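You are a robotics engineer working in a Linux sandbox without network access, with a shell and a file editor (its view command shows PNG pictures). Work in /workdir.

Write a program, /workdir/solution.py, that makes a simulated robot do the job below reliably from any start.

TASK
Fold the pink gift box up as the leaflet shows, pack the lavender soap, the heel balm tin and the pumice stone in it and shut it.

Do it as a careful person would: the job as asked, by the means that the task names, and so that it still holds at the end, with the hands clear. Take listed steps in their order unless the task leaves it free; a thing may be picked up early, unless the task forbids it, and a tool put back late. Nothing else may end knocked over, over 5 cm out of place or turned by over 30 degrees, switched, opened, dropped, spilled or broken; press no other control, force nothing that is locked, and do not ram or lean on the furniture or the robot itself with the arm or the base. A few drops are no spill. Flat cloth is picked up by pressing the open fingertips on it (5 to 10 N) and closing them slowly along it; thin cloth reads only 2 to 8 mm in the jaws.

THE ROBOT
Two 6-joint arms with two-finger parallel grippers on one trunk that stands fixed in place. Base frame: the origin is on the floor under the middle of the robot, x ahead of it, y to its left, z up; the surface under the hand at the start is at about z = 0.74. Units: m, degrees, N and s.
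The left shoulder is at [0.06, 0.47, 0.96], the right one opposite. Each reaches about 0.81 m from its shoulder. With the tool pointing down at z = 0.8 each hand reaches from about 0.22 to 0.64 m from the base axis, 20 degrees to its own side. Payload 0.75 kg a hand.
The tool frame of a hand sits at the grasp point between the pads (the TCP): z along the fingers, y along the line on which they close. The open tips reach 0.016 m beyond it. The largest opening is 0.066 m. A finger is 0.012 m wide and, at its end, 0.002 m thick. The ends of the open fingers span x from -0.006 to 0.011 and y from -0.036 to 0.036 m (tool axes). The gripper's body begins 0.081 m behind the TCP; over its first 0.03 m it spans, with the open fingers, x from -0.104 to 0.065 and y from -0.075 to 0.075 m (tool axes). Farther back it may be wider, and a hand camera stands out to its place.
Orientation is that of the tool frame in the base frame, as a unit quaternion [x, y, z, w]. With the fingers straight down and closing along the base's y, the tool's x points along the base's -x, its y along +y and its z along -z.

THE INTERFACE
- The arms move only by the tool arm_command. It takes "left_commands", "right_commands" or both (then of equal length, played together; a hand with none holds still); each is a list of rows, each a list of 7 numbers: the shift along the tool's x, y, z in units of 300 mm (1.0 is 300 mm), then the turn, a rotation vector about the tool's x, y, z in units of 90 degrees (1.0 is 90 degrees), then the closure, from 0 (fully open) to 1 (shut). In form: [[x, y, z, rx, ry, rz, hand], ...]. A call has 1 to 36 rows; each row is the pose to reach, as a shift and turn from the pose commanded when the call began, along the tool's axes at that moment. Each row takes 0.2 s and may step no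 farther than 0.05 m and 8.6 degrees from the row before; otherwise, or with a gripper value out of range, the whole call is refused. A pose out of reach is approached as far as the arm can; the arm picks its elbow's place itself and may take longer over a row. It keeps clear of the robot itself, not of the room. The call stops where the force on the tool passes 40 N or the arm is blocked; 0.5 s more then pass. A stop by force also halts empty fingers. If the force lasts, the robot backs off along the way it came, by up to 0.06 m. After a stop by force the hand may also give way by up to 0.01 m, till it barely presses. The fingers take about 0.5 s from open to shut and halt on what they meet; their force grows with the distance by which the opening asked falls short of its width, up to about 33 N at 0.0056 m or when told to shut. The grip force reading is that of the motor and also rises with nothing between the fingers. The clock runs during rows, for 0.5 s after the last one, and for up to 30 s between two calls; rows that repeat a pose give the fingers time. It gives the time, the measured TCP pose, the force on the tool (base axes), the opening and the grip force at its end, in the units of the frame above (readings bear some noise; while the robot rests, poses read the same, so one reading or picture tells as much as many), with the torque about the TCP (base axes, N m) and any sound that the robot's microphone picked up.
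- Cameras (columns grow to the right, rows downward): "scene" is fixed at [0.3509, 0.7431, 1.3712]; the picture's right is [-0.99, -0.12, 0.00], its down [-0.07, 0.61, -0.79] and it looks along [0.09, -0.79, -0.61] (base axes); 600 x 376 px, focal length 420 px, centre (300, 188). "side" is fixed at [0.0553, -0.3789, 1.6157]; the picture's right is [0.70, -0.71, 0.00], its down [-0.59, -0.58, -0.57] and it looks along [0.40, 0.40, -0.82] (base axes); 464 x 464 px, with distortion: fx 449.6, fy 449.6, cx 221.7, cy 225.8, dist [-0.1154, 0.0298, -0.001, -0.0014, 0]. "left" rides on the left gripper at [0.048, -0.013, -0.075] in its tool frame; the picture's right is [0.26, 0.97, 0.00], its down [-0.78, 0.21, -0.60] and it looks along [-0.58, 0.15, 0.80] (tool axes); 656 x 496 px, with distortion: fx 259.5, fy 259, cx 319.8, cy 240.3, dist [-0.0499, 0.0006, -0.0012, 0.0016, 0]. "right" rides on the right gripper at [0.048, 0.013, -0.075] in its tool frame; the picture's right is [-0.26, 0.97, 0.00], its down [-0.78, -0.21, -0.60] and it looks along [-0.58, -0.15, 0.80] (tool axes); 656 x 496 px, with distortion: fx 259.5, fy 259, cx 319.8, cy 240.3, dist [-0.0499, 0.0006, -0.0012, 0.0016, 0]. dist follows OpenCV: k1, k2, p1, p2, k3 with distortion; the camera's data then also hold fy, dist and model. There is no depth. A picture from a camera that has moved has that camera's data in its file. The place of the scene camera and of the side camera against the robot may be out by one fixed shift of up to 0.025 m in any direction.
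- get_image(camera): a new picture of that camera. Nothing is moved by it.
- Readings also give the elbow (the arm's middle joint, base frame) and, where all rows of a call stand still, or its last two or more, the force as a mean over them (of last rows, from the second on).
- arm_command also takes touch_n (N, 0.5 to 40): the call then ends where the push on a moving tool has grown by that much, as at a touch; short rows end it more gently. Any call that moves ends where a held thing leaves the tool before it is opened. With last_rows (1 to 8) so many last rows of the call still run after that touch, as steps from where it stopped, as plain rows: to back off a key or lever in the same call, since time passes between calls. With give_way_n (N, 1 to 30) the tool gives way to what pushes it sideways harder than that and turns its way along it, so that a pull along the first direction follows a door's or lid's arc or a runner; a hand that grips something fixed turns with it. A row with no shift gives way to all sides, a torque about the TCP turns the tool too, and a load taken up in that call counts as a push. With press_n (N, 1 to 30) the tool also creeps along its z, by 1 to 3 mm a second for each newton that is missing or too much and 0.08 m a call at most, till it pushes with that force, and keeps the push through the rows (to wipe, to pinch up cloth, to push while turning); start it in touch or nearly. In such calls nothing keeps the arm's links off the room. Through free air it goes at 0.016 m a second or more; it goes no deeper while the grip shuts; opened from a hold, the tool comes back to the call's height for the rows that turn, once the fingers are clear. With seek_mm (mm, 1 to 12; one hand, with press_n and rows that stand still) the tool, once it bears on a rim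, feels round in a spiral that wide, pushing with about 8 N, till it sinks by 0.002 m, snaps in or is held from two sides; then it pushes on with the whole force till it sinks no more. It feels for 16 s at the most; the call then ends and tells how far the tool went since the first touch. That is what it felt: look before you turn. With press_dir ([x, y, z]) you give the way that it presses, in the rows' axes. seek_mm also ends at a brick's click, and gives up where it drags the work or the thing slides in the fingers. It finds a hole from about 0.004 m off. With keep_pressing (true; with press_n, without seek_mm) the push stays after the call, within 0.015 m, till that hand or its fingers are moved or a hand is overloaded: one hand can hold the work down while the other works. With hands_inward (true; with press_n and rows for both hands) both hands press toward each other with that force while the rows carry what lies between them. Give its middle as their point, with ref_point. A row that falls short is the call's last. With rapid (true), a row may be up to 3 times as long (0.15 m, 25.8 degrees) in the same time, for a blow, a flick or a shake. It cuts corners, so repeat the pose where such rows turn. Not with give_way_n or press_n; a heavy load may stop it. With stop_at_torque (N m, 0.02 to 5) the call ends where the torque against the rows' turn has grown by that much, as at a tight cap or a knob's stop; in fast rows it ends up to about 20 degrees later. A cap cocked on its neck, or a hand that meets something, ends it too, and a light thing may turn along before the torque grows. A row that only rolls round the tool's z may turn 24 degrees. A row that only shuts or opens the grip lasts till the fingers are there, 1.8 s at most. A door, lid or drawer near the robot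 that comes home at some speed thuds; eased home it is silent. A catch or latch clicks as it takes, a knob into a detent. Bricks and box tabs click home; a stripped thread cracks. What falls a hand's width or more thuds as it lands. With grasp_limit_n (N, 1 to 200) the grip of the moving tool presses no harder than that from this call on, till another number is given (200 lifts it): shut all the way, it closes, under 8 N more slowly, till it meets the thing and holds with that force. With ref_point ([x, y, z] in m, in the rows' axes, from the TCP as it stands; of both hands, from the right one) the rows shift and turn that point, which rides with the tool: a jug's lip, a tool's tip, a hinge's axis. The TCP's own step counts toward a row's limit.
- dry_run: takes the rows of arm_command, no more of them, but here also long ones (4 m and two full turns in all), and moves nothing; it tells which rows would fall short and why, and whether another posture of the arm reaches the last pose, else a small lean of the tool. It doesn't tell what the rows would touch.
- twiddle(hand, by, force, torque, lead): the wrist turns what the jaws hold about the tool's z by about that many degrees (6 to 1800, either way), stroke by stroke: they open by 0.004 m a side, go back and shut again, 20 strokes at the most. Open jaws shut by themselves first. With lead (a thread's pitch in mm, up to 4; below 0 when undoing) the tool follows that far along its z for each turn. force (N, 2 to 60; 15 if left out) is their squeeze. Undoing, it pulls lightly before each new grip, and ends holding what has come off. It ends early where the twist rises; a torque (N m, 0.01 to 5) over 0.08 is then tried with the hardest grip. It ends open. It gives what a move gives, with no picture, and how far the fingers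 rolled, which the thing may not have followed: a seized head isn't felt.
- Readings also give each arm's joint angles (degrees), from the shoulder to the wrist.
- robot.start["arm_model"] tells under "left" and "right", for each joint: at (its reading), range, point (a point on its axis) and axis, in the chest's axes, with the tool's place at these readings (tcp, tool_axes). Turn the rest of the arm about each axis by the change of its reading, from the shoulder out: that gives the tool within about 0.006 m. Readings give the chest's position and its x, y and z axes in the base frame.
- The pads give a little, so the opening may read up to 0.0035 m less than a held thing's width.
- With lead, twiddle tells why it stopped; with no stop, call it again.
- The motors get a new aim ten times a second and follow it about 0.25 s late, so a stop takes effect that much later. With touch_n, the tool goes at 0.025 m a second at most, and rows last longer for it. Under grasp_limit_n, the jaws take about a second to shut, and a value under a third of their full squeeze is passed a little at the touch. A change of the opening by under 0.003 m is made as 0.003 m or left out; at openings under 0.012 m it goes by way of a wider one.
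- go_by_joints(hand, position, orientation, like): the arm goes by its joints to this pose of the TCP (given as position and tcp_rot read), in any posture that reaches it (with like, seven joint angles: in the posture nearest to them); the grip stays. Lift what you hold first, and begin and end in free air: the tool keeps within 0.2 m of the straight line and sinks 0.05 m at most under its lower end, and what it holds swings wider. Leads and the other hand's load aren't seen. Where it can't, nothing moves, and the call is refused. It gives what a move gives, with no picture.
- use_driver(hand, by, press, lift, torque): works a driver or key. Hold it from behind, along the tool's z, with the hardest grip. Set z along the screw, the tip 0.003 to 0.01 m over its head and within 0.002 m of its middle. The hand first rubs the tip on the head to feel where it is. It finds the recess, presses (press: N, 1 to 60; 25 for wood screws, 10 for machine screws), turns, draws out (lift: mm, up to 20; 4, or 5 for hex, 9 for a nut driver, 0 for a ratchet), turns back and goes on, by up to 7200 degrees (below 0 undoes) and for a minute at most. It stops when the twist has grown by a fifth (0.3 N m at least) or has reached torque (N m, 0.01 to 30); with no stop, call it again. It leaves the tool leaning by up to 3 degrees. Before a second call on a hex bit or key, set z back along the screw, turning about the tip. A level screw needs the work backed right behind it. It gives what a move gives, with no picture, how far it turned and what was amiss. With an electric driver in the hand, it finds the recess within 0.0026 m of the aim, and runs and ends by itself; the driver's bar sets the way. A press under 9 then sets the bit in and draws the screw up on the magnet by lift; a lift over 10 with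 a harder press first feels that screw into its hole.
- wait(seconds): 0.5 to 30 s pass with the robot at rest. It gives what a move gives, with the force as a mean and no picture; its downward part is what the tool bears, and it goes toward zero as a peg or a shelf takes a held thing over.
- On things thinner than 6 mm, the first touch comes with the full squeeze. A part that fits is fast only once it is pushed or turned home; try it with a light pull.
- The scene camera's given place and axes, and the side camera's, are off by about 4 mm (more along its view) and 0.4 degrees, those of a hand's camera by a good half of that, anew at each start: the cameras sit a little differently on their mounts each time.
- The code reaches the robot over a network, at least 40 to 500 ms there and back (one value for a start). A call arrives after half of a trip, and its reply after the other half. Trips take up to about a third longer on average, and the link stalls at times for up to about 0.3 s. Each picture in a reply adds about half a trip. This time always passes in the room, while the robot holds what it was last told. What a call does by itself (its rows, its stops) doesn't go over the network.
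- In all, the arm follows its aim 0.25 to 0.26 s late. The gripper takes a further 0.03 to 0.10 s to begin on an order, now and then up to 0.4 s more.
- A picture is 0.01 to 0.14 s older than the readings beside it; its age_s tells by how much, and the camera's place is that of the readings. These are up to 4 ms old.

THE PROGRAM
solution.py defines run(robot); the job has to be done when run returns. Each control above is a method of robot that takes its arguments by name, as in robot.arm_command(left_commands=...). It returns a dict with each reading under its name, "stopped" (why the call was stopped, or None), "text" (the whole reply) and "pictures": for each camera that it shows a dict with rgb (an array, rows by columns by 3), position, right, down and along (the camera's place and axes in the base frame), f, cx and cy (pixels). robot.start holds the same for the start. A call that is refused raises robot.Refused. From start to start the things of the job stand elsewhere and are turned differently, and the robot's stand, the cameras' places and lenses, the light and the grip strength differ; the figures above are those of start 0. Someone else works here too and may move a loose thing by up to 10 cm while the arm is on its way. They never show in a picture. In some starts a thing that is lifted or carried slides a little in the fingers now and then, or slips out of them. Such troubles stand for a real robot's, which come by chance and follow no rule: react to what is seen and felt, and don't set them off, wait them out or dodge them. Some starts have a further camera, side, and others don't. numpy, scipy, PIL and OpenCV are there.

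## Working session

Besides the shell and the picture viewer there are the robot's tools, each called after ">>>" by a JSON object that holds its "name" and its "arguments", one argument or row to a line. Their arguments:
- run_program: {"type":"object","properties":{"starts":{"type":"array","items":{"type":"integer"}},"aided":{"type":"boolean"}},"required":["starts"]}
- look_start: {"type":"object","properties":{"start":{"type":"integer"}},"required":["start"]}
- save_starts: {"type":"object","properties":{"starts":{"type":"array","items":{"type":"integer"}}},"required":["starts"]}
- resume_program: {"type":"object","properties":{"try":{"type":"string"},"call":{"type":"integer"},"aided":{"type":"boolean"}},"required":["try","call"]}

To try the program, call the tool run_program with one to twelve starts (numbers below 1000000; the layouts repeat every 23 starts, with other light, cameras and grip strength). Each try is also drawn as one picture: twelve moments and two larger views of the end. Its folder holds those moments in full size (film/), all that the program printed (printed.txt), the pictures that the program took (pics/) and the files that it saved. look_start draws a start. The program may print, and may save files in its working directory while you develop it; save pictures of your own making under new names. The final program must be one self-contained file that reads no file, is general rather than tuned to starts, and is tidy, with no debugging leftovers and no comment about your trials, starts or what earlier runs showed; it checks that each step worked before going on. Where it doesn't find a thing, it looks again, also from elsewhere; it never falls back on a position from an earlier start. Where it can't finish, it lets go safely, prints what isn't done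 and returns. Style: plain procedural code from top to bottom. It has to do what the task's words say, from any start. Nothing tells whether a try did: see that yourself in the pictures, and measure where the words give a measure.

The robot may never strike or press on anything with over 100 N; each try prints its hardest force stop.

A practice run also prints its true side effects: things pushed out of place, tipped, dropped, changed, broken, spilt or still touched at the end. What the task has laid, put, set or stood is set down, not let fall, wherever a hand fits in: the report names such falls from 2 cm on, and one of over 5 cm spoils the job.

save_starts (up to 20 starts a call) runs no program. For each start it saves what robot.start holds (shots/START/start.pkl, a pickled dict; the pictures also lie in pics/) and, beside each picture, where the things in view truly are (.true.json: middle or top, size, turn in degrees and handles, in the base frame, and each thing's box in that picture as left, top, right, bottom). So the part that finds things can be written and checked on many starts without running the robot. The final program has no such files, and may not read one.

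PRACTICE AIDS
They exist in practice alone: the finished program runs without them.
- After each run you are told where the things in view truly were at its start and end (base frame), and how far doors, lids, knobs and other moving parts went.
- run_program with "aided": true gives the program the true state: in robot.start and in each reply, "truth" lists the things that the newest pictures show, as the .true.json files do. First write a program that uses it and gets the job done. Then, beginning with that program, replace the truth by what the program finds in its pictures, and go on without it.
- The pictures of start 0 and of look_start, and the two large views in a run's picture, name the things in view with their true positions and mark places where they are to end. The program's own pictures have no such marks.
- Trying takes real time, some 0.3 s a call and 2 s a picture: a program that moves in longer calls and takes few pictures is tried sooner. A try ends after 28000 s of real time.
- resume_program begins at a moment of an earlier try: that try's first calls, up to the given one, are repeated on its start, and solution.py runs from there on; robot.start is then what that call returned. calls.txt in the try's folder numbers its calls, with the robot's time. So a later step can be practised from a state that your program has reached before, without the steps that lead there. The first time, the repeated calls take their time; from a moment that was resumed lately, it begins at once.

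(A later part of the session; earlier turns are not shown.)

```bash
cd /workdir && cat p3_ops.py
```

```text
# ---------------------------------------------------------------- holding and moving the box

def angle(name):
    return box['angles'][name]


def other(hand):
    return 'right' if hand == 'left' else 'left'


def pin(hand, x, y, R, force=12, z=3):
    """Presses the card down with shut fingertips."""
    spot, tip = np.array([x, y, z]), low_corner(R)
    swing(**{hand: at(spot + 115 * Z, R, tip, grip=OPEN)})
    look_before_touching(hand)
    go(hand, at(spot + 70 * Z, R, tip, grip=0, rows=4), at(spot + 10 * Z, R, tip, step=15))
    settle(hand, 3, 1)
    go(hand, at(spot, R, tip, step=4), waypoint(push=-force * Z, rows=2))


def pinch(hand, point, R, gap=36, check=False):
    """Takes an upright wall between the fingertips."""
    swing(**{hand: at(point + 75 * Z, R, grip=gap)})
    if check:
        look_before_touching(hand)
    go(hand, at(point + 32 * Z, R), at(point, R, step=10))
    settle(hand, 2.5, 1)
    grasp(hand, 'card')


def unpinch(hand):
    go(hand, waypoint(grip=30, push=ZERO, rows=4), waypoint(by=30 * Z, step=10), waypoint(by=45 * Z))


def side_grip(tilt):
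    """Tool over a side wall, leaning along it toward the front."""
    return frame(sin(tilt) * Y - cos(tilt) * Z, -X)


def poses_toward(goal):
    count = int(max(2, np.linalg.norm(goal[:2] - box['pose'][:2]) / 12, abs(goal[2] - box['pose'][2]) / 2.5))
    return np.linspace(box['pose'], goal, count + 1)[1:]


def drag(goal):
    """Slides the blank under two fingertips, one on the lid and one on the front wall."""
    x, _, yaw = box['pose']
    spots, leans = {}, {}
    for hand, y, tilt, toward in (('left', 160, 14, 120), ('right', -100, 22, -120)):
        spots[hand] = np.array([np.clip((390 - x + y * sin(yaw)) / cos(yaw), -50, 50), y, 3])
        leans[hand] = lean(tilt, toward - yaw, 180 - yaw)

    def on_spot(hand, height, **more):
        return at(spots[hand] + height * Z, leans[hand], low_corner(leans[hand]), **more)

    swing(**{hand: on_spot(hand, 115, grip=OPEN) for hand in HANDS})
    look_before_touching(*HANDS)
    move({hand: [on_spot(hand, 70, grip=0, rows=4), on_spot(hand, 10, step=15), on_spot(hand, 0, step=4),
                 waypoint(push=-7 * Z, rows=2)] for hand in HANDS})

    def pull(by):
        return waypoint(by=by, push=-7 * Z + 4.5 * by / (np.linalg.norm(by) + 1), step=40)

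    def shortfall(hand):
        p, R = tool(hand)
        return (places[hand][-1] - p - R @ low_corner(leans[hand])) * [1, 1, 0]

    places = {hand: [box_frame()[0] @ spots[hand] + box_frame()[1]] for hand in HANDS}
    for box['pose'] in poses_toward(goal):
        for hand in HANDS:
            places[hand].append(box_frame()[0] @ spots[hand] + box_frame()[1])
    move({hand: [pull(by) for by in np.diff(places[hand], axis=0)] for hand in HANDS})
    for _ in range(2):
        if max(np.linalg.norm(shortfall(hand)) for hand in HANDS) > 4:
            move({hand: [waypoint(by=shortfall(hand), rows=2)] for hand in HANDS})
    move({hand: [waypoint(by=(tool(hand)[0] - aimed(hand)[0]) * [1, 1, 0], push=-7 * Z, rows=2)] for hand in HANDS})
    lift(*HANDS)


def slide(goal):
    """Slides the box by its near side."""
    point, R = np.array([-91.5, -10, 32]), side_grip(25)
    pinch('right', point, R, check=True)
    way = []
    for box['pose'] in poses_toward(goal):
        way.append(at(point + Z, R))
    go('right', *way)
    settle('right')
    unpinch('right')


def bring(goal):
    """Puts the box where both hands can work on it."""
    for attempt in range(5):
        if (np.abs(box['pose'] - goal) < np.array([9, 13, 4]) * (1 + attempt / 4)).all():
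            return
        (slide if angle('near side') > 65 else drag)(goal)
        survey()
    raise Trouble('the box does not stay where it is put')


# ---------------------------------------------------------------- folding

def rest_angle(bent_to):
    """The angle to which a crease springs back."""
    return np.interp(bent_to, [11, 80, 170], [0, 40, 101])


def tip_blank(top=52):
    """Starts the far side's crease: pins that side and lifts the blank's near edge with one fingertip."""
    hand, u, length, thrust = 'right', -X, 231, 8
    hinge, R = np.array([91.5, -30, 1.5]), astride(-X, 8, 18, 1)
    tip, down = low_corner(R, OPEN / 2), -sin(13) * u - cos(13) * Z
    pin('left', 103, 40, lean(17, 90, 90), 14)
    look(hand)
    outside = hinge + (length + 4) * u
    swing(right=at(outside + 100 * Z, R, tip, grip=OPEN))
    go(hand, at(outside + 40 * Z, R, tip), at(outside + 6 * Z, R, tip, step=10))
    settle(hand)
    go(hand, at(outside - 2 * Z, R, tip, push=-Z, step=3))
    # Unload the joints' friction upward, then push against the edge by the shoulder's swivel alone.
    relax(hand)
    J = forward(hand, arms[hand]['aim'])[2]
    arms[hand]['lag'] = 0.5 * softness(hand, arms[hand]['aim'])[1] * np.tanh(np.linalg.solve(J, np.r_[Z, ZERO]) * 2000)
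    swivel = J[:3, 0] / np.linalg.norm(J[:3, 0])
    go(hand, waypoint(), waypoint(push=4 * swivel * np.sign(swivel[0]), rows=3))
    arms[hand]['aim'] = joints(hand) + arms[hand]['offset']
    start = fingertip(hand, tip)

    def arc(a, force):
        e, n = raised(u, a)
        point = start + ((start - hinge) @ u) * (e - u) + np.interp(a, [12, 40], [0, 12]) * down
        return at(point, R, tip, push=-force * e + min(1, a / 10) * n, step=16)

    go(hand, arc(0, thrust), waypoint(), *[arc(a, np.interp(a, [20, 45], [thrust, 3])) for a in (1, 2.5, *np.linspace(5, top, 14))],
       waypoint(rows=8), *[arc(a, 0) for a in np.linspace(top, 15, 9)])
    lift('left')
    go(hand, *[arc(a, 0) for a in (11, 7, 3)], at(outside + 10 * u + 10 * Z, R, tip, push=ZERO, step=8), waypoint(by=90 * Z))
    box['angles']['far side'] = rest_angle(top)


def rock(name, holder, spot, point, R, top, goal, give=None):
    """Starts a crease: one hand pins the flap, the other takes a side wall and tips the box over the crease.
    give holds the angles by which creases between the flap and the floor bend along."""
    hand, rest = other(holder), rest_angle(top)

    def tipped(a, give=None):
        Rp, tp = panel_poses({name: a, **{k: v * min(1, a / 14) for k, v in (give or {}).items()}})[name]
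        return at(Rp.T @ (point - tp), Rp.T @ R, step=20)

    pin(holder, *spot, 14)
    look(hand)
    pinch(hand, point, R)
    go(hand, *[tipped(a, give) for a in np.linspace(0, top, 11)[1:]], waypoint(rows=8),
       *[tipped(a) for a in np.linspace(top - 5, rest, 5)])
    box['angles'][name] = rest
    lift(holder, by=110)
    box['pose'] = goal
    go(hand, *[tipped(a) for a in np.linspace(0.7 * rest, 0, 5)])
    unpinch(hand)


def overfold(name, hand, spot, along, length, tilt, sideways, sense, top):
    """Gets a fingertip under a started flap and bends it over to top, from where it springs back."""
    _, hinge, u, _ = PANELS[name]
    hinge, R = hinge + along * np.abs(np.cross(Z, u)), astride(u, tilt, sideways, sense)
    down, first = -sin(tilt + 5) * u - cos(tilt + 5) * Z, max(12, angle(name) - 5)

    def arc(a, inward=0.0, press=0.0, step=8):
        e, n = raised(u, a)
        grip = np.interp(a, [60, 110], [OPEN, 22])
        reach = (length - 11) * e if a > 85 - tilt else length * e + min(12, 0.75 * length * sin(a)) * down
        return at(hinge + reach - 1.5 * n, R, low_corner(R, sense * grip / 2), grip=grip,
                  push=press * n - inward * e, step=step)

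    def reached():
        d = fingertip(hand, low_corner(R, sense * opening(hand) / 2)) - hinge
        return (np.degrees(np.arctan2(d[2], d @ u) + 1.5 / np.hypot(d[2], d @ u)) + 90) % 360 - 90

    pin(other(hand), *spot)
    look(hand)
    beside = dict(arc(first), by=box_frame()[0] @ (10 * u))
    swing(**{hand: dict(beside, p=beside['p'] + beside['by'] + 95 * Z)})
    go(hand, dict(beside, by=beside['by'] + 20 * Z, step=25), beside)
    settle(hand)
    middle = max(first, 70)
    go(hand, *[arc(a, np.interp(a, [35, 70], [5, 0]), np.interp(a, [first, first + 20], [0, 3]), 5)
               for a in np.linspace(first, middle, 8)],
       *[arc(a, press=3) for a in np.linspace(middle + 10, top, 8)])
    extra = 0
    for _ in range(3):
        if top - reached() > 5:
            extra += min(top - 2 - reached(), 8)
            go(hand, arc(top + extra, press=3))
    call('wait', seconds=6)
    if reached() > top - 14:
        link['done'].add(name)
    box['angles'][name] = rest_angle(reached())
    box['angles'].update({ear: min(0, 2 * (141 - reached())) for ear in HINGES if PANELS[ear][0] == name})
    go(hand, *[arc(a, step=10) for a in np.linspace(top - 10, 75, 6)],
       at(hinge + 0.35 * length * u + 90 * Z, R, low_corner(R, sense * OPEN / 2), grip=OPEN))
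    lift(other(hand), by=110)


def fold_ear(hand, name, top=148):
    """Pinches an ear of an upright side and turns it inward about its crease."""
    sx, sy = np.sign(PANELS[name][1][:2])

    def grip_at(a, z=33, **more):
        d = np.array([-sx * sin(a), sy * cos(a), 0])
        return at(np.array([sx * 91.5, sy * 73.3, z]) + 36 * d, frame(-Z, np.cross(-Z, sx * d)), **more)

    first = angle(name)
    swing(**{hand: grip_at(first, 110, grip=48)})
    go(hand, grip_at(first, 62), grip_at(first, step=10))
    settle(hand, 2.5, 1)
    grasp(hand, name)
    for a0, a1 in ((first, 80), (80, top)):
        go(hand, *[grip_at(a) for a in np.linspace(a0, a1, 15)[1:]])
        box['angles'][name] = rest_angle(a1)
    call('wait', seconds=4)
    if opening(hand) < 0.8:
        raise Trouble(f'the {name} slipped')
    go(hand, *[grip_at(a) for a in np.linspace(top, 86, 11)[1:]], waypoint(grip=30, rows=4),
       grip_at(86, 62, step=10), grip_at(86, 110))
    box['angles'][name] = 86
    link['done'].add(name)


def fold_ears(hand, end):
    s = 1 if hand == 'left' else -1
    pin(other(hand), 0, -s * 135, lean(22, -s * 100, s * 100), 8)
    look(hand)
    for side in ('far', 'near'):
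        if f'{side} {end} ear' not in link['done']:
            fold_ear(hand, f'{side} {end} ear')
    lift(other(hand))


def on_inner_wall(wall, roll, r):
    """A point of the inner wall's outer face, r from its crease, and that wall's direction and normal."""
    e, n = raised(-Y, wall + roll)
    top = np.array([0, -76.5, 1.5]) + 48.2 * raised(-Y, wall)[0] + 6.7 * raised(-Y, wall + min(0.85 * roll, 90))[0]
    return top + r * e - 1.5 * n, e, n


def raise_front():
    """Gets a fingertip under the started front wall and pushes it up against the ears."""
    hand, R = 'right', astride(-Y, 24, 6, -1)
    tip = low_corner(R, -OPEN / 2)

    def under(wall, roll, inward, press, depth):
        point, e, n = on_inner_wall(wall, roll, 46)
        return at(point + depth * R[:, 2], R, tip, push=press * n - inward * e, step=6)

    def behind(wall, roll, press, grip):
        point, _, n = on_inner_wall(wall, roll, 33)
        return at(point, R, low_corner(R, -grip / 2), grip=grip, push=press * n, step=8)

    pin('left', 0, 25, lean(32, 95, -95))
    look(hand, bent=['front wall', 'wall top'])
    first = np.clip(angle('front wall') - 8, 5, 25)
    beside = on_inner_wall(first, 0, 46)[0] + 9 * R[:, 2] - 14 * Y
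    swing(right=at(beside + 90 * Z, R, tip, grip=OPEN))
    go(hand, at(beside + 20 * Z, R, tip), at(beside, R, tip, step=8))
    settle(hand)
    go(hand, under(first, 0, 2, 0, 9), under(first + 8, 10, 3, 1, 11), under(35, 15, 2, 2, 13), under(45, 15, 0, 2.5, 14),
       behind(60, 15, 2.5, 66), behind(75, 15, 2.5, 60), behind(88, 15, 3, 45), behind(90, 25, 4, 35), behind(90, 45, 4, 30))
    call('wait', seconds=2)
    go(hand, behind(90, 25, 2, 35), behind(80, 15, 0, 45), behind(60, 10, 0, 66), behind(45, 5, 0, 66),
       at(np.array([0, -175, 75]), R, tip), waypoint(by=55 * Z))
    box['angles'].update({'front wall': 50, 'wall top': 18, 'inner wall': 2})
    lift('left')


def lock_front():
    """Rolls the inner wall over the ears between both fingers and squeezes its tabs into their slots."""
    hand = 'right'

    def behind(wall, roll, press, grip=0, tilt=30, **more):
        point, _, n = on_inner_wall(wall, roll, 33)
        return at(point, astride(-Y, tilt, 6, -1), np.array([5.5, grip / 2 + 2, 16]), grip=grip, push=press * n, **more)

    def outer_finger(y, z, tilt, gap, press=0, **more):
        return at(np.array([0, y, z]), astride(-Y, tilt, 6, -1), np.array([5.5, -gap / 2, 16]),
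                  push=-press * Z, **{'grip': gap, **more})

    def between(roll, z, press, r):
        dy, dz = on_inner_wall(90, roll, r)[0][1:] - [-78, z]
        return outer_finger(-78, z, np.degrees(np.arctan2(dz, dy)), np.hypot(dy, dz), press, step=4, rows=2)

    pin('left', 0, 58, lean(36, 95, -95))
    look(hand)
    if 'rolled' not in link['done']:
        swing(right=outer_finger(-175, 130, 30, 0))
        go(hand, waypoint(by=-65 * Z), *[behind(wall, roll, press, step=8) for wall, roll, press in
                                         ((40, 5, 0), (60, 10, 1.5), (75, 15, 2), (88, 25, 3))])
        go(hand, behind(90, 50, 3, 0, 22, step=5), behind(90, 68, 3, 0, 10, step=5),
           behind(90, 68, 3, 58, 10, rows=6), behind(90, 70, 3, 58, 28, step=5))
    else:
        swing(right=outer_finger(-130, 110, 35, OPEN))
        go(hand, outer_finger(-130, 28, 35, OPEN, step=12), outer_finger(-100, 32, 35, 64, step=6),
           outer_finger(-78, 38, 32, 58, step=6))
    link['done'].add('rolled')
    box['angles'].update({'front wall': 52, 'wall top': 45, 'inner wall': 55})
    # Pressed close to its crease the wall top bends first; farther out, the inner wall follows.
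    go(hand, between(75, 40, 3, 33), between(80, 42, 4, 22), between(88, 42, 7, 11))
    go(hand, between(112, 38, 12, 11), waypoint(rows=6))
    go(hand, between(110, 32, 5, 22), between(115, 23, 4, 35))
    go(hand, between(135, 19, 3, 35), between(148, 17, 2, 38))
    clicks = link['clicks']
    go(hand, outer_finger(-79, 7, 0, opening(hand) + 6, rows=3), outer_finger(-78, 7, -2, 18, grip=0, rows=4))
    for tilt, press in ((-2, 10), (-7, 16), (-10, 20), (0, 20), (-10, 20)):
        if opening(hand) > 11:
            go(hand, outer_finger(-78, 12, 6, 12, grip=0, rows=3))
        if link['clicks'] < clicks + 2:
            go(hand, outer_finger(-78, 8, tilt, 9, press, grip=0, rows=4))
    go(hand, outer_finger(-78, 10, 0, 9, grip=0, rows=3), outer_finger(-88, 10, 0, 30, rows=4), waypoint(by=65 * Z, step=15))
    if link['clicks'] > clicks:
        box['angles'].update(dict.fromkeys(['front wall', 'wall top', 'inner wall'], 90))
        go(hand, outer_finger(-72, 62, 5, 0, rows=5))
        settle(hand, 1.5)
        go(hand, outer_finger(-72, 52, 5, 0, step=4), waypoint(push=-20 * Z, rows=6), waypoint(rows=4), waypoint(push=ZERO))
    lift(*HANDS)


# ---------------------------------------------------------------- packing
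# For each gift: its spot in the box, its width, and its length.

GIFTS = {'heel balm tin': (-46, -18, 50, 50), 'pumice stone': (42, -19, 41, 62), 'lavender soap': (0, 35, 46, 72)}


def locate(name):
    """Looks for a gift from the scene camera and from several places over the table."""
    found = find_gifts(picture('scene')).get(name)
    for place in ((400, -250), (500, -250), (330, -300), (420, -400), (370, -60)):
        if found is not None:
            return found
        swing(right=waypoint(np.array([*place, TABLE + 220]), lean(8, -150, 180), grip=OPEN))
        found = find_gifts(picture('right')).get(name)
    if found is None:
        raise Trouble(f'the {name} is not in sight')
    return found


def grasp_of(name, place):
    """Orientation and fingertip point for taking a gift across its width."""
    x, y, long_side = place
    closing = heading(90 if name == 'heel balm tin' else (long_side + 125) % 180 - 35)
    point = np.array([x, y, TABLE + 8])
    toward = np.degrees(np.arctan2(*(shoulder('right') - point)[1::-1]))
    for tilt in range(0, 41, 2):
        R = turn(heading(toward + 90), tilt) @ frame(-Z, closing)
        if all(posture('right', point + z * Z - R @ TIP + 20 * heading(toward + 180), R) is not None for z in (0, 90)):
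            return point + 20 * abs(R[2, 1]) * Z, R
    raise Trouble(f'the {name} is out of reach')


def pack(name):
    hand, (x, y, width, _) = 'right', GIFTS[name]
    place = locate(name)
    for attempt in range(5):
        point, R = grasp_of(name, place)
        swing(right=waypoint(point + 90 * Z - R @ TIP, R, grip=OPEN))
        go(hand, waypoint(by=-40 * Z))
        settle(hand, 2.5, 1)
        seen = find_gifts(picture(hand)).get(name)
        steady = seen is not None and np.linalg.norm(seen[:2] - place[:2]) < 12
        if seen is None:
            go(hand, waypoint(by=60 * Z))
            park(hand)
        place = locate(name) if seen is None else seen
        if steady:
            break
    else:
        raise Trouble(f'the {name} is not where it was seen')
    point, R = grasp_of(name, place)
    go(hand, waypoint(point + 30 * Z - R @ TIP, R, step=12))
    settle(hand)
    go(hand, waypoint(by=-30 * Z, step=8))
    settle(hand, 2.5, 1)
    grasp(hand, name, width - 1, 5)
    held = opening(hand)
    pitch = np.degrees(np.arctan2(R[2, 0], -R[2, 2]))
    level, spot = frame(-Z, Y) @ turn(Y, -pitch), np.array([x, y, 3 + point[2] - TABLE])
    try:
        go(hand, waypoint(by=25 * Z, step=10), waypoint(by=45 * Z, step=15))
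        swing(right=at(spot + 72 * Z, level))
        look_before_touching('left')
        go(hand, at(spot + 52 * Z, level))
        settle(hand)
        go(hand, at(spot + 10 * Z, level, step=8), at(spot - Z, level, push=-Z, step=4))
    except Trouble:
        if opening(hand) > held - 5:
            swing(right=waypoint(point + 70 * Z - R @ TIP, R))
            go(hand, waypoint(by=-70 * Z, step=8), waypoint(grip=OPEN, rows=4))
        raise
    go(hand, at(spot, level, grip=width + 7, push=ZERO, rows=4), waypoint(by=50 * Z, step=10),
       at(np.array([x, y, 110]), level, grip=OPEN))
    pic, (Rb, tb) = picture(hand), box_frame()
    patch = np.array([[Rb @ [x + dx, y + dy, 22] + tb for dx in range(-12, 13, 3)] for dy in range(-10, 11, 2)])
    if pick_pixels(pic['pink'], project(pic, patch)).mean() < 0.4:
        link['done'].add(name)


# ---------------------------------------------------------------- shutting

def on_lid(wall, lid, r):
    """A point of the lid's outer face, r from its crease, and the lid's direction and normal."""
    e, n = raised(Y, wall + lid)
    return np.array([0, 76.5, 1.5]) + 48 * raised(Y, wall)[0] + r * e - 1.5 * n, e, n


def behind_lid(wall, lid, press, r=115, tilt=40, step=8):
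    """Waypoint at which the left fingertips push on the lid."""
    point, e, n = on_lid(wall, lid, r)
    return at(point, lean(tilt, 90, 90), np.array([10, 0, 16]), grip=0, push=press * (n + 0.3 * e), step=step)


def raise_lid():
    """The left hand gets behind the lid and swings it up while the right one holds the box."""
    pinch('right', np.array([-91.5, -10, 42]), side_grip(50), check=True)
    go('right', waypoint(push=-8 * Z, rows=2))
    look('left', bent=['back wall', 'lid'])
    ajar, start = max(angle('lid'), 0), angle('back wall') + angle('lid')
    sweep = [behind_lid(min(90, total - max(a, ajar)), max(a, ajar), press, r, tilt, 12)
             for total, a, press, r, tilt in ((20, 0, 1, 108, 60), (37, 2, 1.5, 108, 60), (54, 4, 1.5, 108, 60),
                                              (68, 6, 1.5, 109, 56), (83, 8, 2, 110, 52), (98, 10, 2, 111, 48),
                                              (110, 20, 2.5, 113, 44), (122, 32, 2.5, 115, 40))
             if total > min(start - 15, 121)]
    behind = dict(sweep[0], p=sweep[0]['p'] + box_frame()[0] @ (68 * Y - 25 * Z * (start < 35)), push=ZERO)
    swing(left=dict(behind, p=behind['p'] + 80 * Z))
    go('left', dict(behind, step=20), waypoint(by=box_frame()[0] @ (-60 * Y), step=10), *sweep)
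    back = -aimed('right')[1][:, 2]
    go('right', waypoint(grip=24, push=ZERO, rows=4), waypoint(by=50 * back, step=12), waypoint(by=60 * back))


def shut():
    """The left hand lowers the lid while the right one tucks the flap in."""
    R = lean(52, -90, 90)

    def on_flap(y, z, press=0, step=6):
        return at(np.array([0, y, z]), R, np.array([10, 0, 16]), grip=0, push=press * Y, step=step, rows=2)

    if angle('back wall') + angle('lid') < 112:
        raise_lid()
    else:
        swing(left=behind_lid(90, 0, 0, 160))
        go('left', behind_lid(90, 12, 0, step=15), behind_lid(90, 32, 2.5))
    box['angles'].update({'back wall': 70, 'lid': 55})
    swing(right=on_flap(-190, 150))
    go('left', behind_lid(90, 45, 2.5), behind_lid(90, 62, 2.5))
    go('right', on_flap(-89, 112, step=15))
    settle('right')
    go('right', on_flap(-74, 96), on_flap(-66, 90, 2), on_flap(-58, 87, 3))
    for depth in (-53, -48, -43):
        move({'left': [behind_lid(90, 71.5, 1.5, step=5)], 'right': [on_flap(depth - 6, 63, 3)]})
        go('right', on_flap(depth, 63, 3, 2))
        move({'left': [behind_lid(90, 77, 3, step=4)], 'right': [on_flap(depth - 7, 64, 2, 2.5)]})
        go('right', on_flap(-85, 80), on_flap(-100, 90))
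        go('left', behind_lid(90, 81, 3, step=4))
        if (tool('left')[0] - aimed('left')[0])[2] < 8:
            break
        move({'left': [behind_lid(90, 71.5, 1.5)], 'right': [on_flap(-76, 68)]})
    else:
        raise Trouble('the flap does not go in')
    box['angles'].update({'back wall': 88, 'lid': 90, 'flap': 90})
    go('right', on_flap(-140, 120, step=20))
    go('left', behind_lid(90, 85, 5), behind_lid(90, 90, 6), waypoint(push=-14 * Z, rows=4))
    call('wait', seconds=10)
    lift('left')


# ---------------------------------------------------------------- the job

def achieve(what, place, hinges, done, action, *arguments):
    """Does one step at its place on the table, looks at the result and tries again if need be."""
    for _ in range(5):
        try:
            bring(np.array(place, float))
            action(*arguments)
        except Trouble as trouble:
            print(f'{what}: {trouble}')
            back_off()
        survey(hinges)
        if done():
            return
    raise Stuck(what)


def start_crease(name, place, holder, spot, point, tilt, top, goal, give=None):
    achieve(f'starting the crease of the {name}', place, [name], lambda: angle(name) > 7,
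            rock, name, holder, spot, np.array(point), side_grip(tilt), top, np.array(goal, float), give)


def stand_up(name, place, hand, spot, approach, top):
    achieve(f'folding the {name}', place, [name], lambda: name in link['done'] and angle(name) > rest_angle(top) - 22,
            overfold, name, hand, spot, *approach, top)


def get_ready():
    for hand in HANDS:
        jump(hand, lookout(hand))
    for _ in range(3):
        try:
            return calibrate()
        except Trouble as trouble:
            print(f'Looking again: {trouble}')
    raise Stuck('finding the flat box')


def fold_sides():
    achieve('starting the crease of the far side', (405, 40, 0), ['far side'], lambda: angle('far side') > 7, tip_blank)
    stand_up('far side', (405, 40, 0), 'left', (-35, -15, lean(22, -113, 99), 10), (22, 48, 8, 28, -1), 150)
    start_crease('near side', (402, 36, 0), 'left', (-102, 58, lean(18, 76, 40)), (91.5, -40, 28), 25, 46, (404, 10, 0))
    stand_up('near side', (406, 10, 0), 'right', (40, 14, lean(22, 85, -130), 10), (-20, 48, 8, 24, 1), 150)


def fold_all_ears():
    for hand, end, place in (('left', 'back', (402, 10, 0)), ('right', 'front', (382, 0, 0))):
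        ears = {f'far {end} ear', f'near {end} ear'}
        achieve(f'folding the {end} ears in', place, sorted(ears), lambda: ears <= link['done'], fold_ears, hand, end)


def fold_front():
    start_crease('front wall', (384, 4, 0), 'right', (0, -88, lean(26, -65, 166)), (-91.5, 18, 30), -35, 46, (388, 26, 0))
    hinges = ['front wall', 'wall top', 'inner wall']
    achieve('raising the front wall', (388, 26, 0), hinges, lambda: angle('front wall') > 35, raise_front)
    achieve('locking the inner wall', (388, 26, 0), hinges,
            lambda: link['clicks'] and angle('front wall') > 80, lock_front)


def fold_lid():
    give = {'lid': 3, 'back wall': 1}
    start_crease('far wing', (405, -58, 0), 'left', (98, 200, lean(15, 90, -90)), (-91.5, 40, 28), 30, 42, (407, -58, 0), give)
    start_crease('near wing', (405, -58, 0), 'left', (-98, 200, lean(15, 110, -90)), (91.5, 20, 28), 22, 42, (390, -68, 0), give)
    start_crease('flap', (390, -68, 0), 'left', (0, 278, lean(15, 90, -90)), (-91.5, -25, 30), 50, 38, (405, -68, 0),
                 {'lid': 8, 'back wall': 5})
    spot = (18, 152, lean(33, -118, 180), 12)
    stand_up('near wing', (405, -68, 0), 'left', spot, (35, 40, 12, -6, -1), 160)
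    stand_up('far wing', (405, -68, 0), 'left', spot, (32, 40, 10, 22, -1), 160)
    stand_up('flap', (405, -68, 0), 'left', (-3, 187, lean(35, -119, 198), 14), (35, 40.3, 24, -3, 1), 119)
    start_crease('back wall', (405, -68, 0), 'left', (0, 90, lean(22, 90, -90)), (-91.5, -30, 30), 50, 55, (380, -40, 0))


def pack_gifts():
    for name in GIFTS:
        achieve(f'packing the {name}', (380, -40, 0), [], lambda: name in link['done'], pack, name)


def shut_lid():
    achieve('shutting the lid', (380, -40, 0), ['back wall', 'lid'], lambda: angle('back wall') + angle('lid') > 170, shut)


def run(robot):
    connect(robot)
    steps = [(get_ready, 'finding the box'), (fold_sides, 'folding the sides'), (fold_all_ears, 'folding the ears'),
             (fold_front, 'folding the front wall'), (fold_lid, 'folding the lid'), (pack_gifts, 'packing the gifts'),
             (shut_lid, 'shutting the box')]
    for k, (step, _) in enumerate(steps):
        try:
            step()
        except (Trouble, Stuck) as reason:
            back_off()
            print(f'Stopped at: {reason}. Not done: ' + ', '.join(name for _, name in steps[k:]))
            return
    print('The box is folded, packed and shut.')
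```

>>> {"name": "resume_program", "arguments": {
  "try": "044_start13",
  "call": 501,
  "aided": true
}}

```text
start 13: the program ran to its end; ended at 956 s after 30 calls; force stops 0; side effects: none; picture: runs/046_start13/film.png
truly, at the start (base frame, m): pink gift box middle [0.475, -0.033, 0.741], turned 7.0 degrees; lavender soap middle [0.549, -0.254, 0.752], turned -112.0 degrees; pink gift box inside top [0.475, -0.032, 0.743], turned 7.0 degrees; heel balm tin middle [0.441, -0.303, 0.752], turned -92.0 degrees; pumice stone middle [0.304, -0.288, 0.751], turned -97.0 degrees; pink gift box left back ear middle [0.349, 0.053, 0.741], turned to 0.0 degrees (shut 90.0, open 0.0); pink gift box left side middle [0.36, -0.047, 0.741], turned to 0.0 degrees (shut 90.0, open 0.0); pink gift box left lid wing middle [0.347, 0.152, 0.741], turned to 0.0 degrees (shut 90.0, open 0.0); pink gift box left front ear middle [0.372, -0.148, 0.741], turned to -0.0 degrees (shut 90.0, open 0.0); pink gift box back wall middle [0.464, 0.067, 0.741], turned to -0.0 degrees (shut 90.0, open 0.0); pink gift box lid middle [0.452, 0.162, 0.741], turned to 0.0 degrees (shut 90.0, open 0.0); pink gift box inner wall middle [0.493, -0.187, 0.741], turned to 0.0 degrees (shut 90.0, open 0.0); pink gift box front wall middle [0.487, -0.133, 0.741], turned to -0.0 degrees (shut 90.0, open 0.0); pink gift box wall top middle [0.49, -0.161, 0.741], turned to -0.0 degrees (shut 90.0, open 0.0); pink gift box lid flap middle [0.442, 0.252, 0.741], turned to 0.0 degrees (shut 90.0, open 0.0); pink gift box right back ear middle [0.578, 0.08, 0.741], turned to 0.0 degrees (shut 90.0, open 0.0)
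truly, at the end (base frame, m): pink gift box middle [0.378, -0.024, 0.741], turned 1.0 degrees; lavender soap middle [0.375, 0.005, 0.755], turned 1.0 degrees; pink gift box inside top [0.378, -0.022, 0.743], turned 1.0 degrees; heel balm tin middle [0.333, -0.049, 0.755], turned -90.0 degrees; pink gift box wall top middle [0.379, -0.097, 0.79], turned to 81.0 degrees (shut 90.0, open 0.0); pink gift box front wall middle [0.379, -0.101, 0.766], turned to 89.5 degrees (shut 90.0, open 0.0); pink gift box inner wall middle [0.379, -0.094, 0.767], turned to 98.0 degrees (shut 90.0, open 0.0); pink gift box lid flap middle [0.379, -0.089, 0.764], turned to 84.9 degrees (shut 90.0, open 0.0); pink gift box right front ear middle [0.442, -0.096, 0.766], turned to 89.6 degrees (shut 90.0, open 0.0); pink gift box left front ear middle [0.317, -0.098, 0.766], turned to 89.6 degrees (shut 90.0, open 0.0); pink gift box lid middle [0.378, -0.017, 0.786], turned to 94.8 degrees (shut 90.0, open 0.0); pink gift box back wall middle [0.377, 0.054, 0.766], turned to 87.5 degrees (shut 90.0, open 0.0); pink gift box right lid wing middle [0.462, -0.018, 0.768], turned to 98.1 degrees (shut 90.0, open 0.0); pink gift box right side middle [0.47, -0.022, 0.766], turned to 89.7 degrees (shut 90.0, open 0.0); pink gift box left lid wing middle [0.292, -0.021, 0.768], turned to 92.4 degrees (shut 90.0, open 0.0); pink gift box left side middle [0.286, -0.026, 0.766], turned to 89.8 degrees (shut 90.0, open 0.0)
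truly, parts that move: pink gift box left back ear turns from 90 (shut) to 0 (open) degrees: 0 at the start, -30.4 to 147.8 on the way, 90 at the end; pink gift box left side turns from 90 (shut) to 0 (open) degrees: 0 at the start, 0 to 147.3 on the way, 89.8 at the end; pink gift box left lid wing turns from 90 (shut) to 0 (open) degrees: 0 at the start, 0 to 157.1 on the way, 92.4 at the end; pink gift box left front ear turns from 90 (shut) to 0 (open) degrees: -0 at the start, -30.5 to 147.8 on the way, 89.6 at the end; pink gift box back wall turns from 90 (shut) to 0 (open) degrees: -0 at the start, -0.3 to 90.5 on the way, 87.5 at the end; pink gift box lid turns from 90 (shut) to 0 (open) degrees: 0 at the start, -1.5 to 94.8 on the way, 94.8 at the end; pink gift box inner wall turns from 90 (shut) to 0 (open) degrees: 0 at the start, 0 to 106.3 on the way, 98 at the end; pink gift box front wall turns from 90 (shut) to 0 (open) degrees: -0 at the start, -2 to 90.8 on the way, 89.5 at the end
The box is folded, packed and shut.
```

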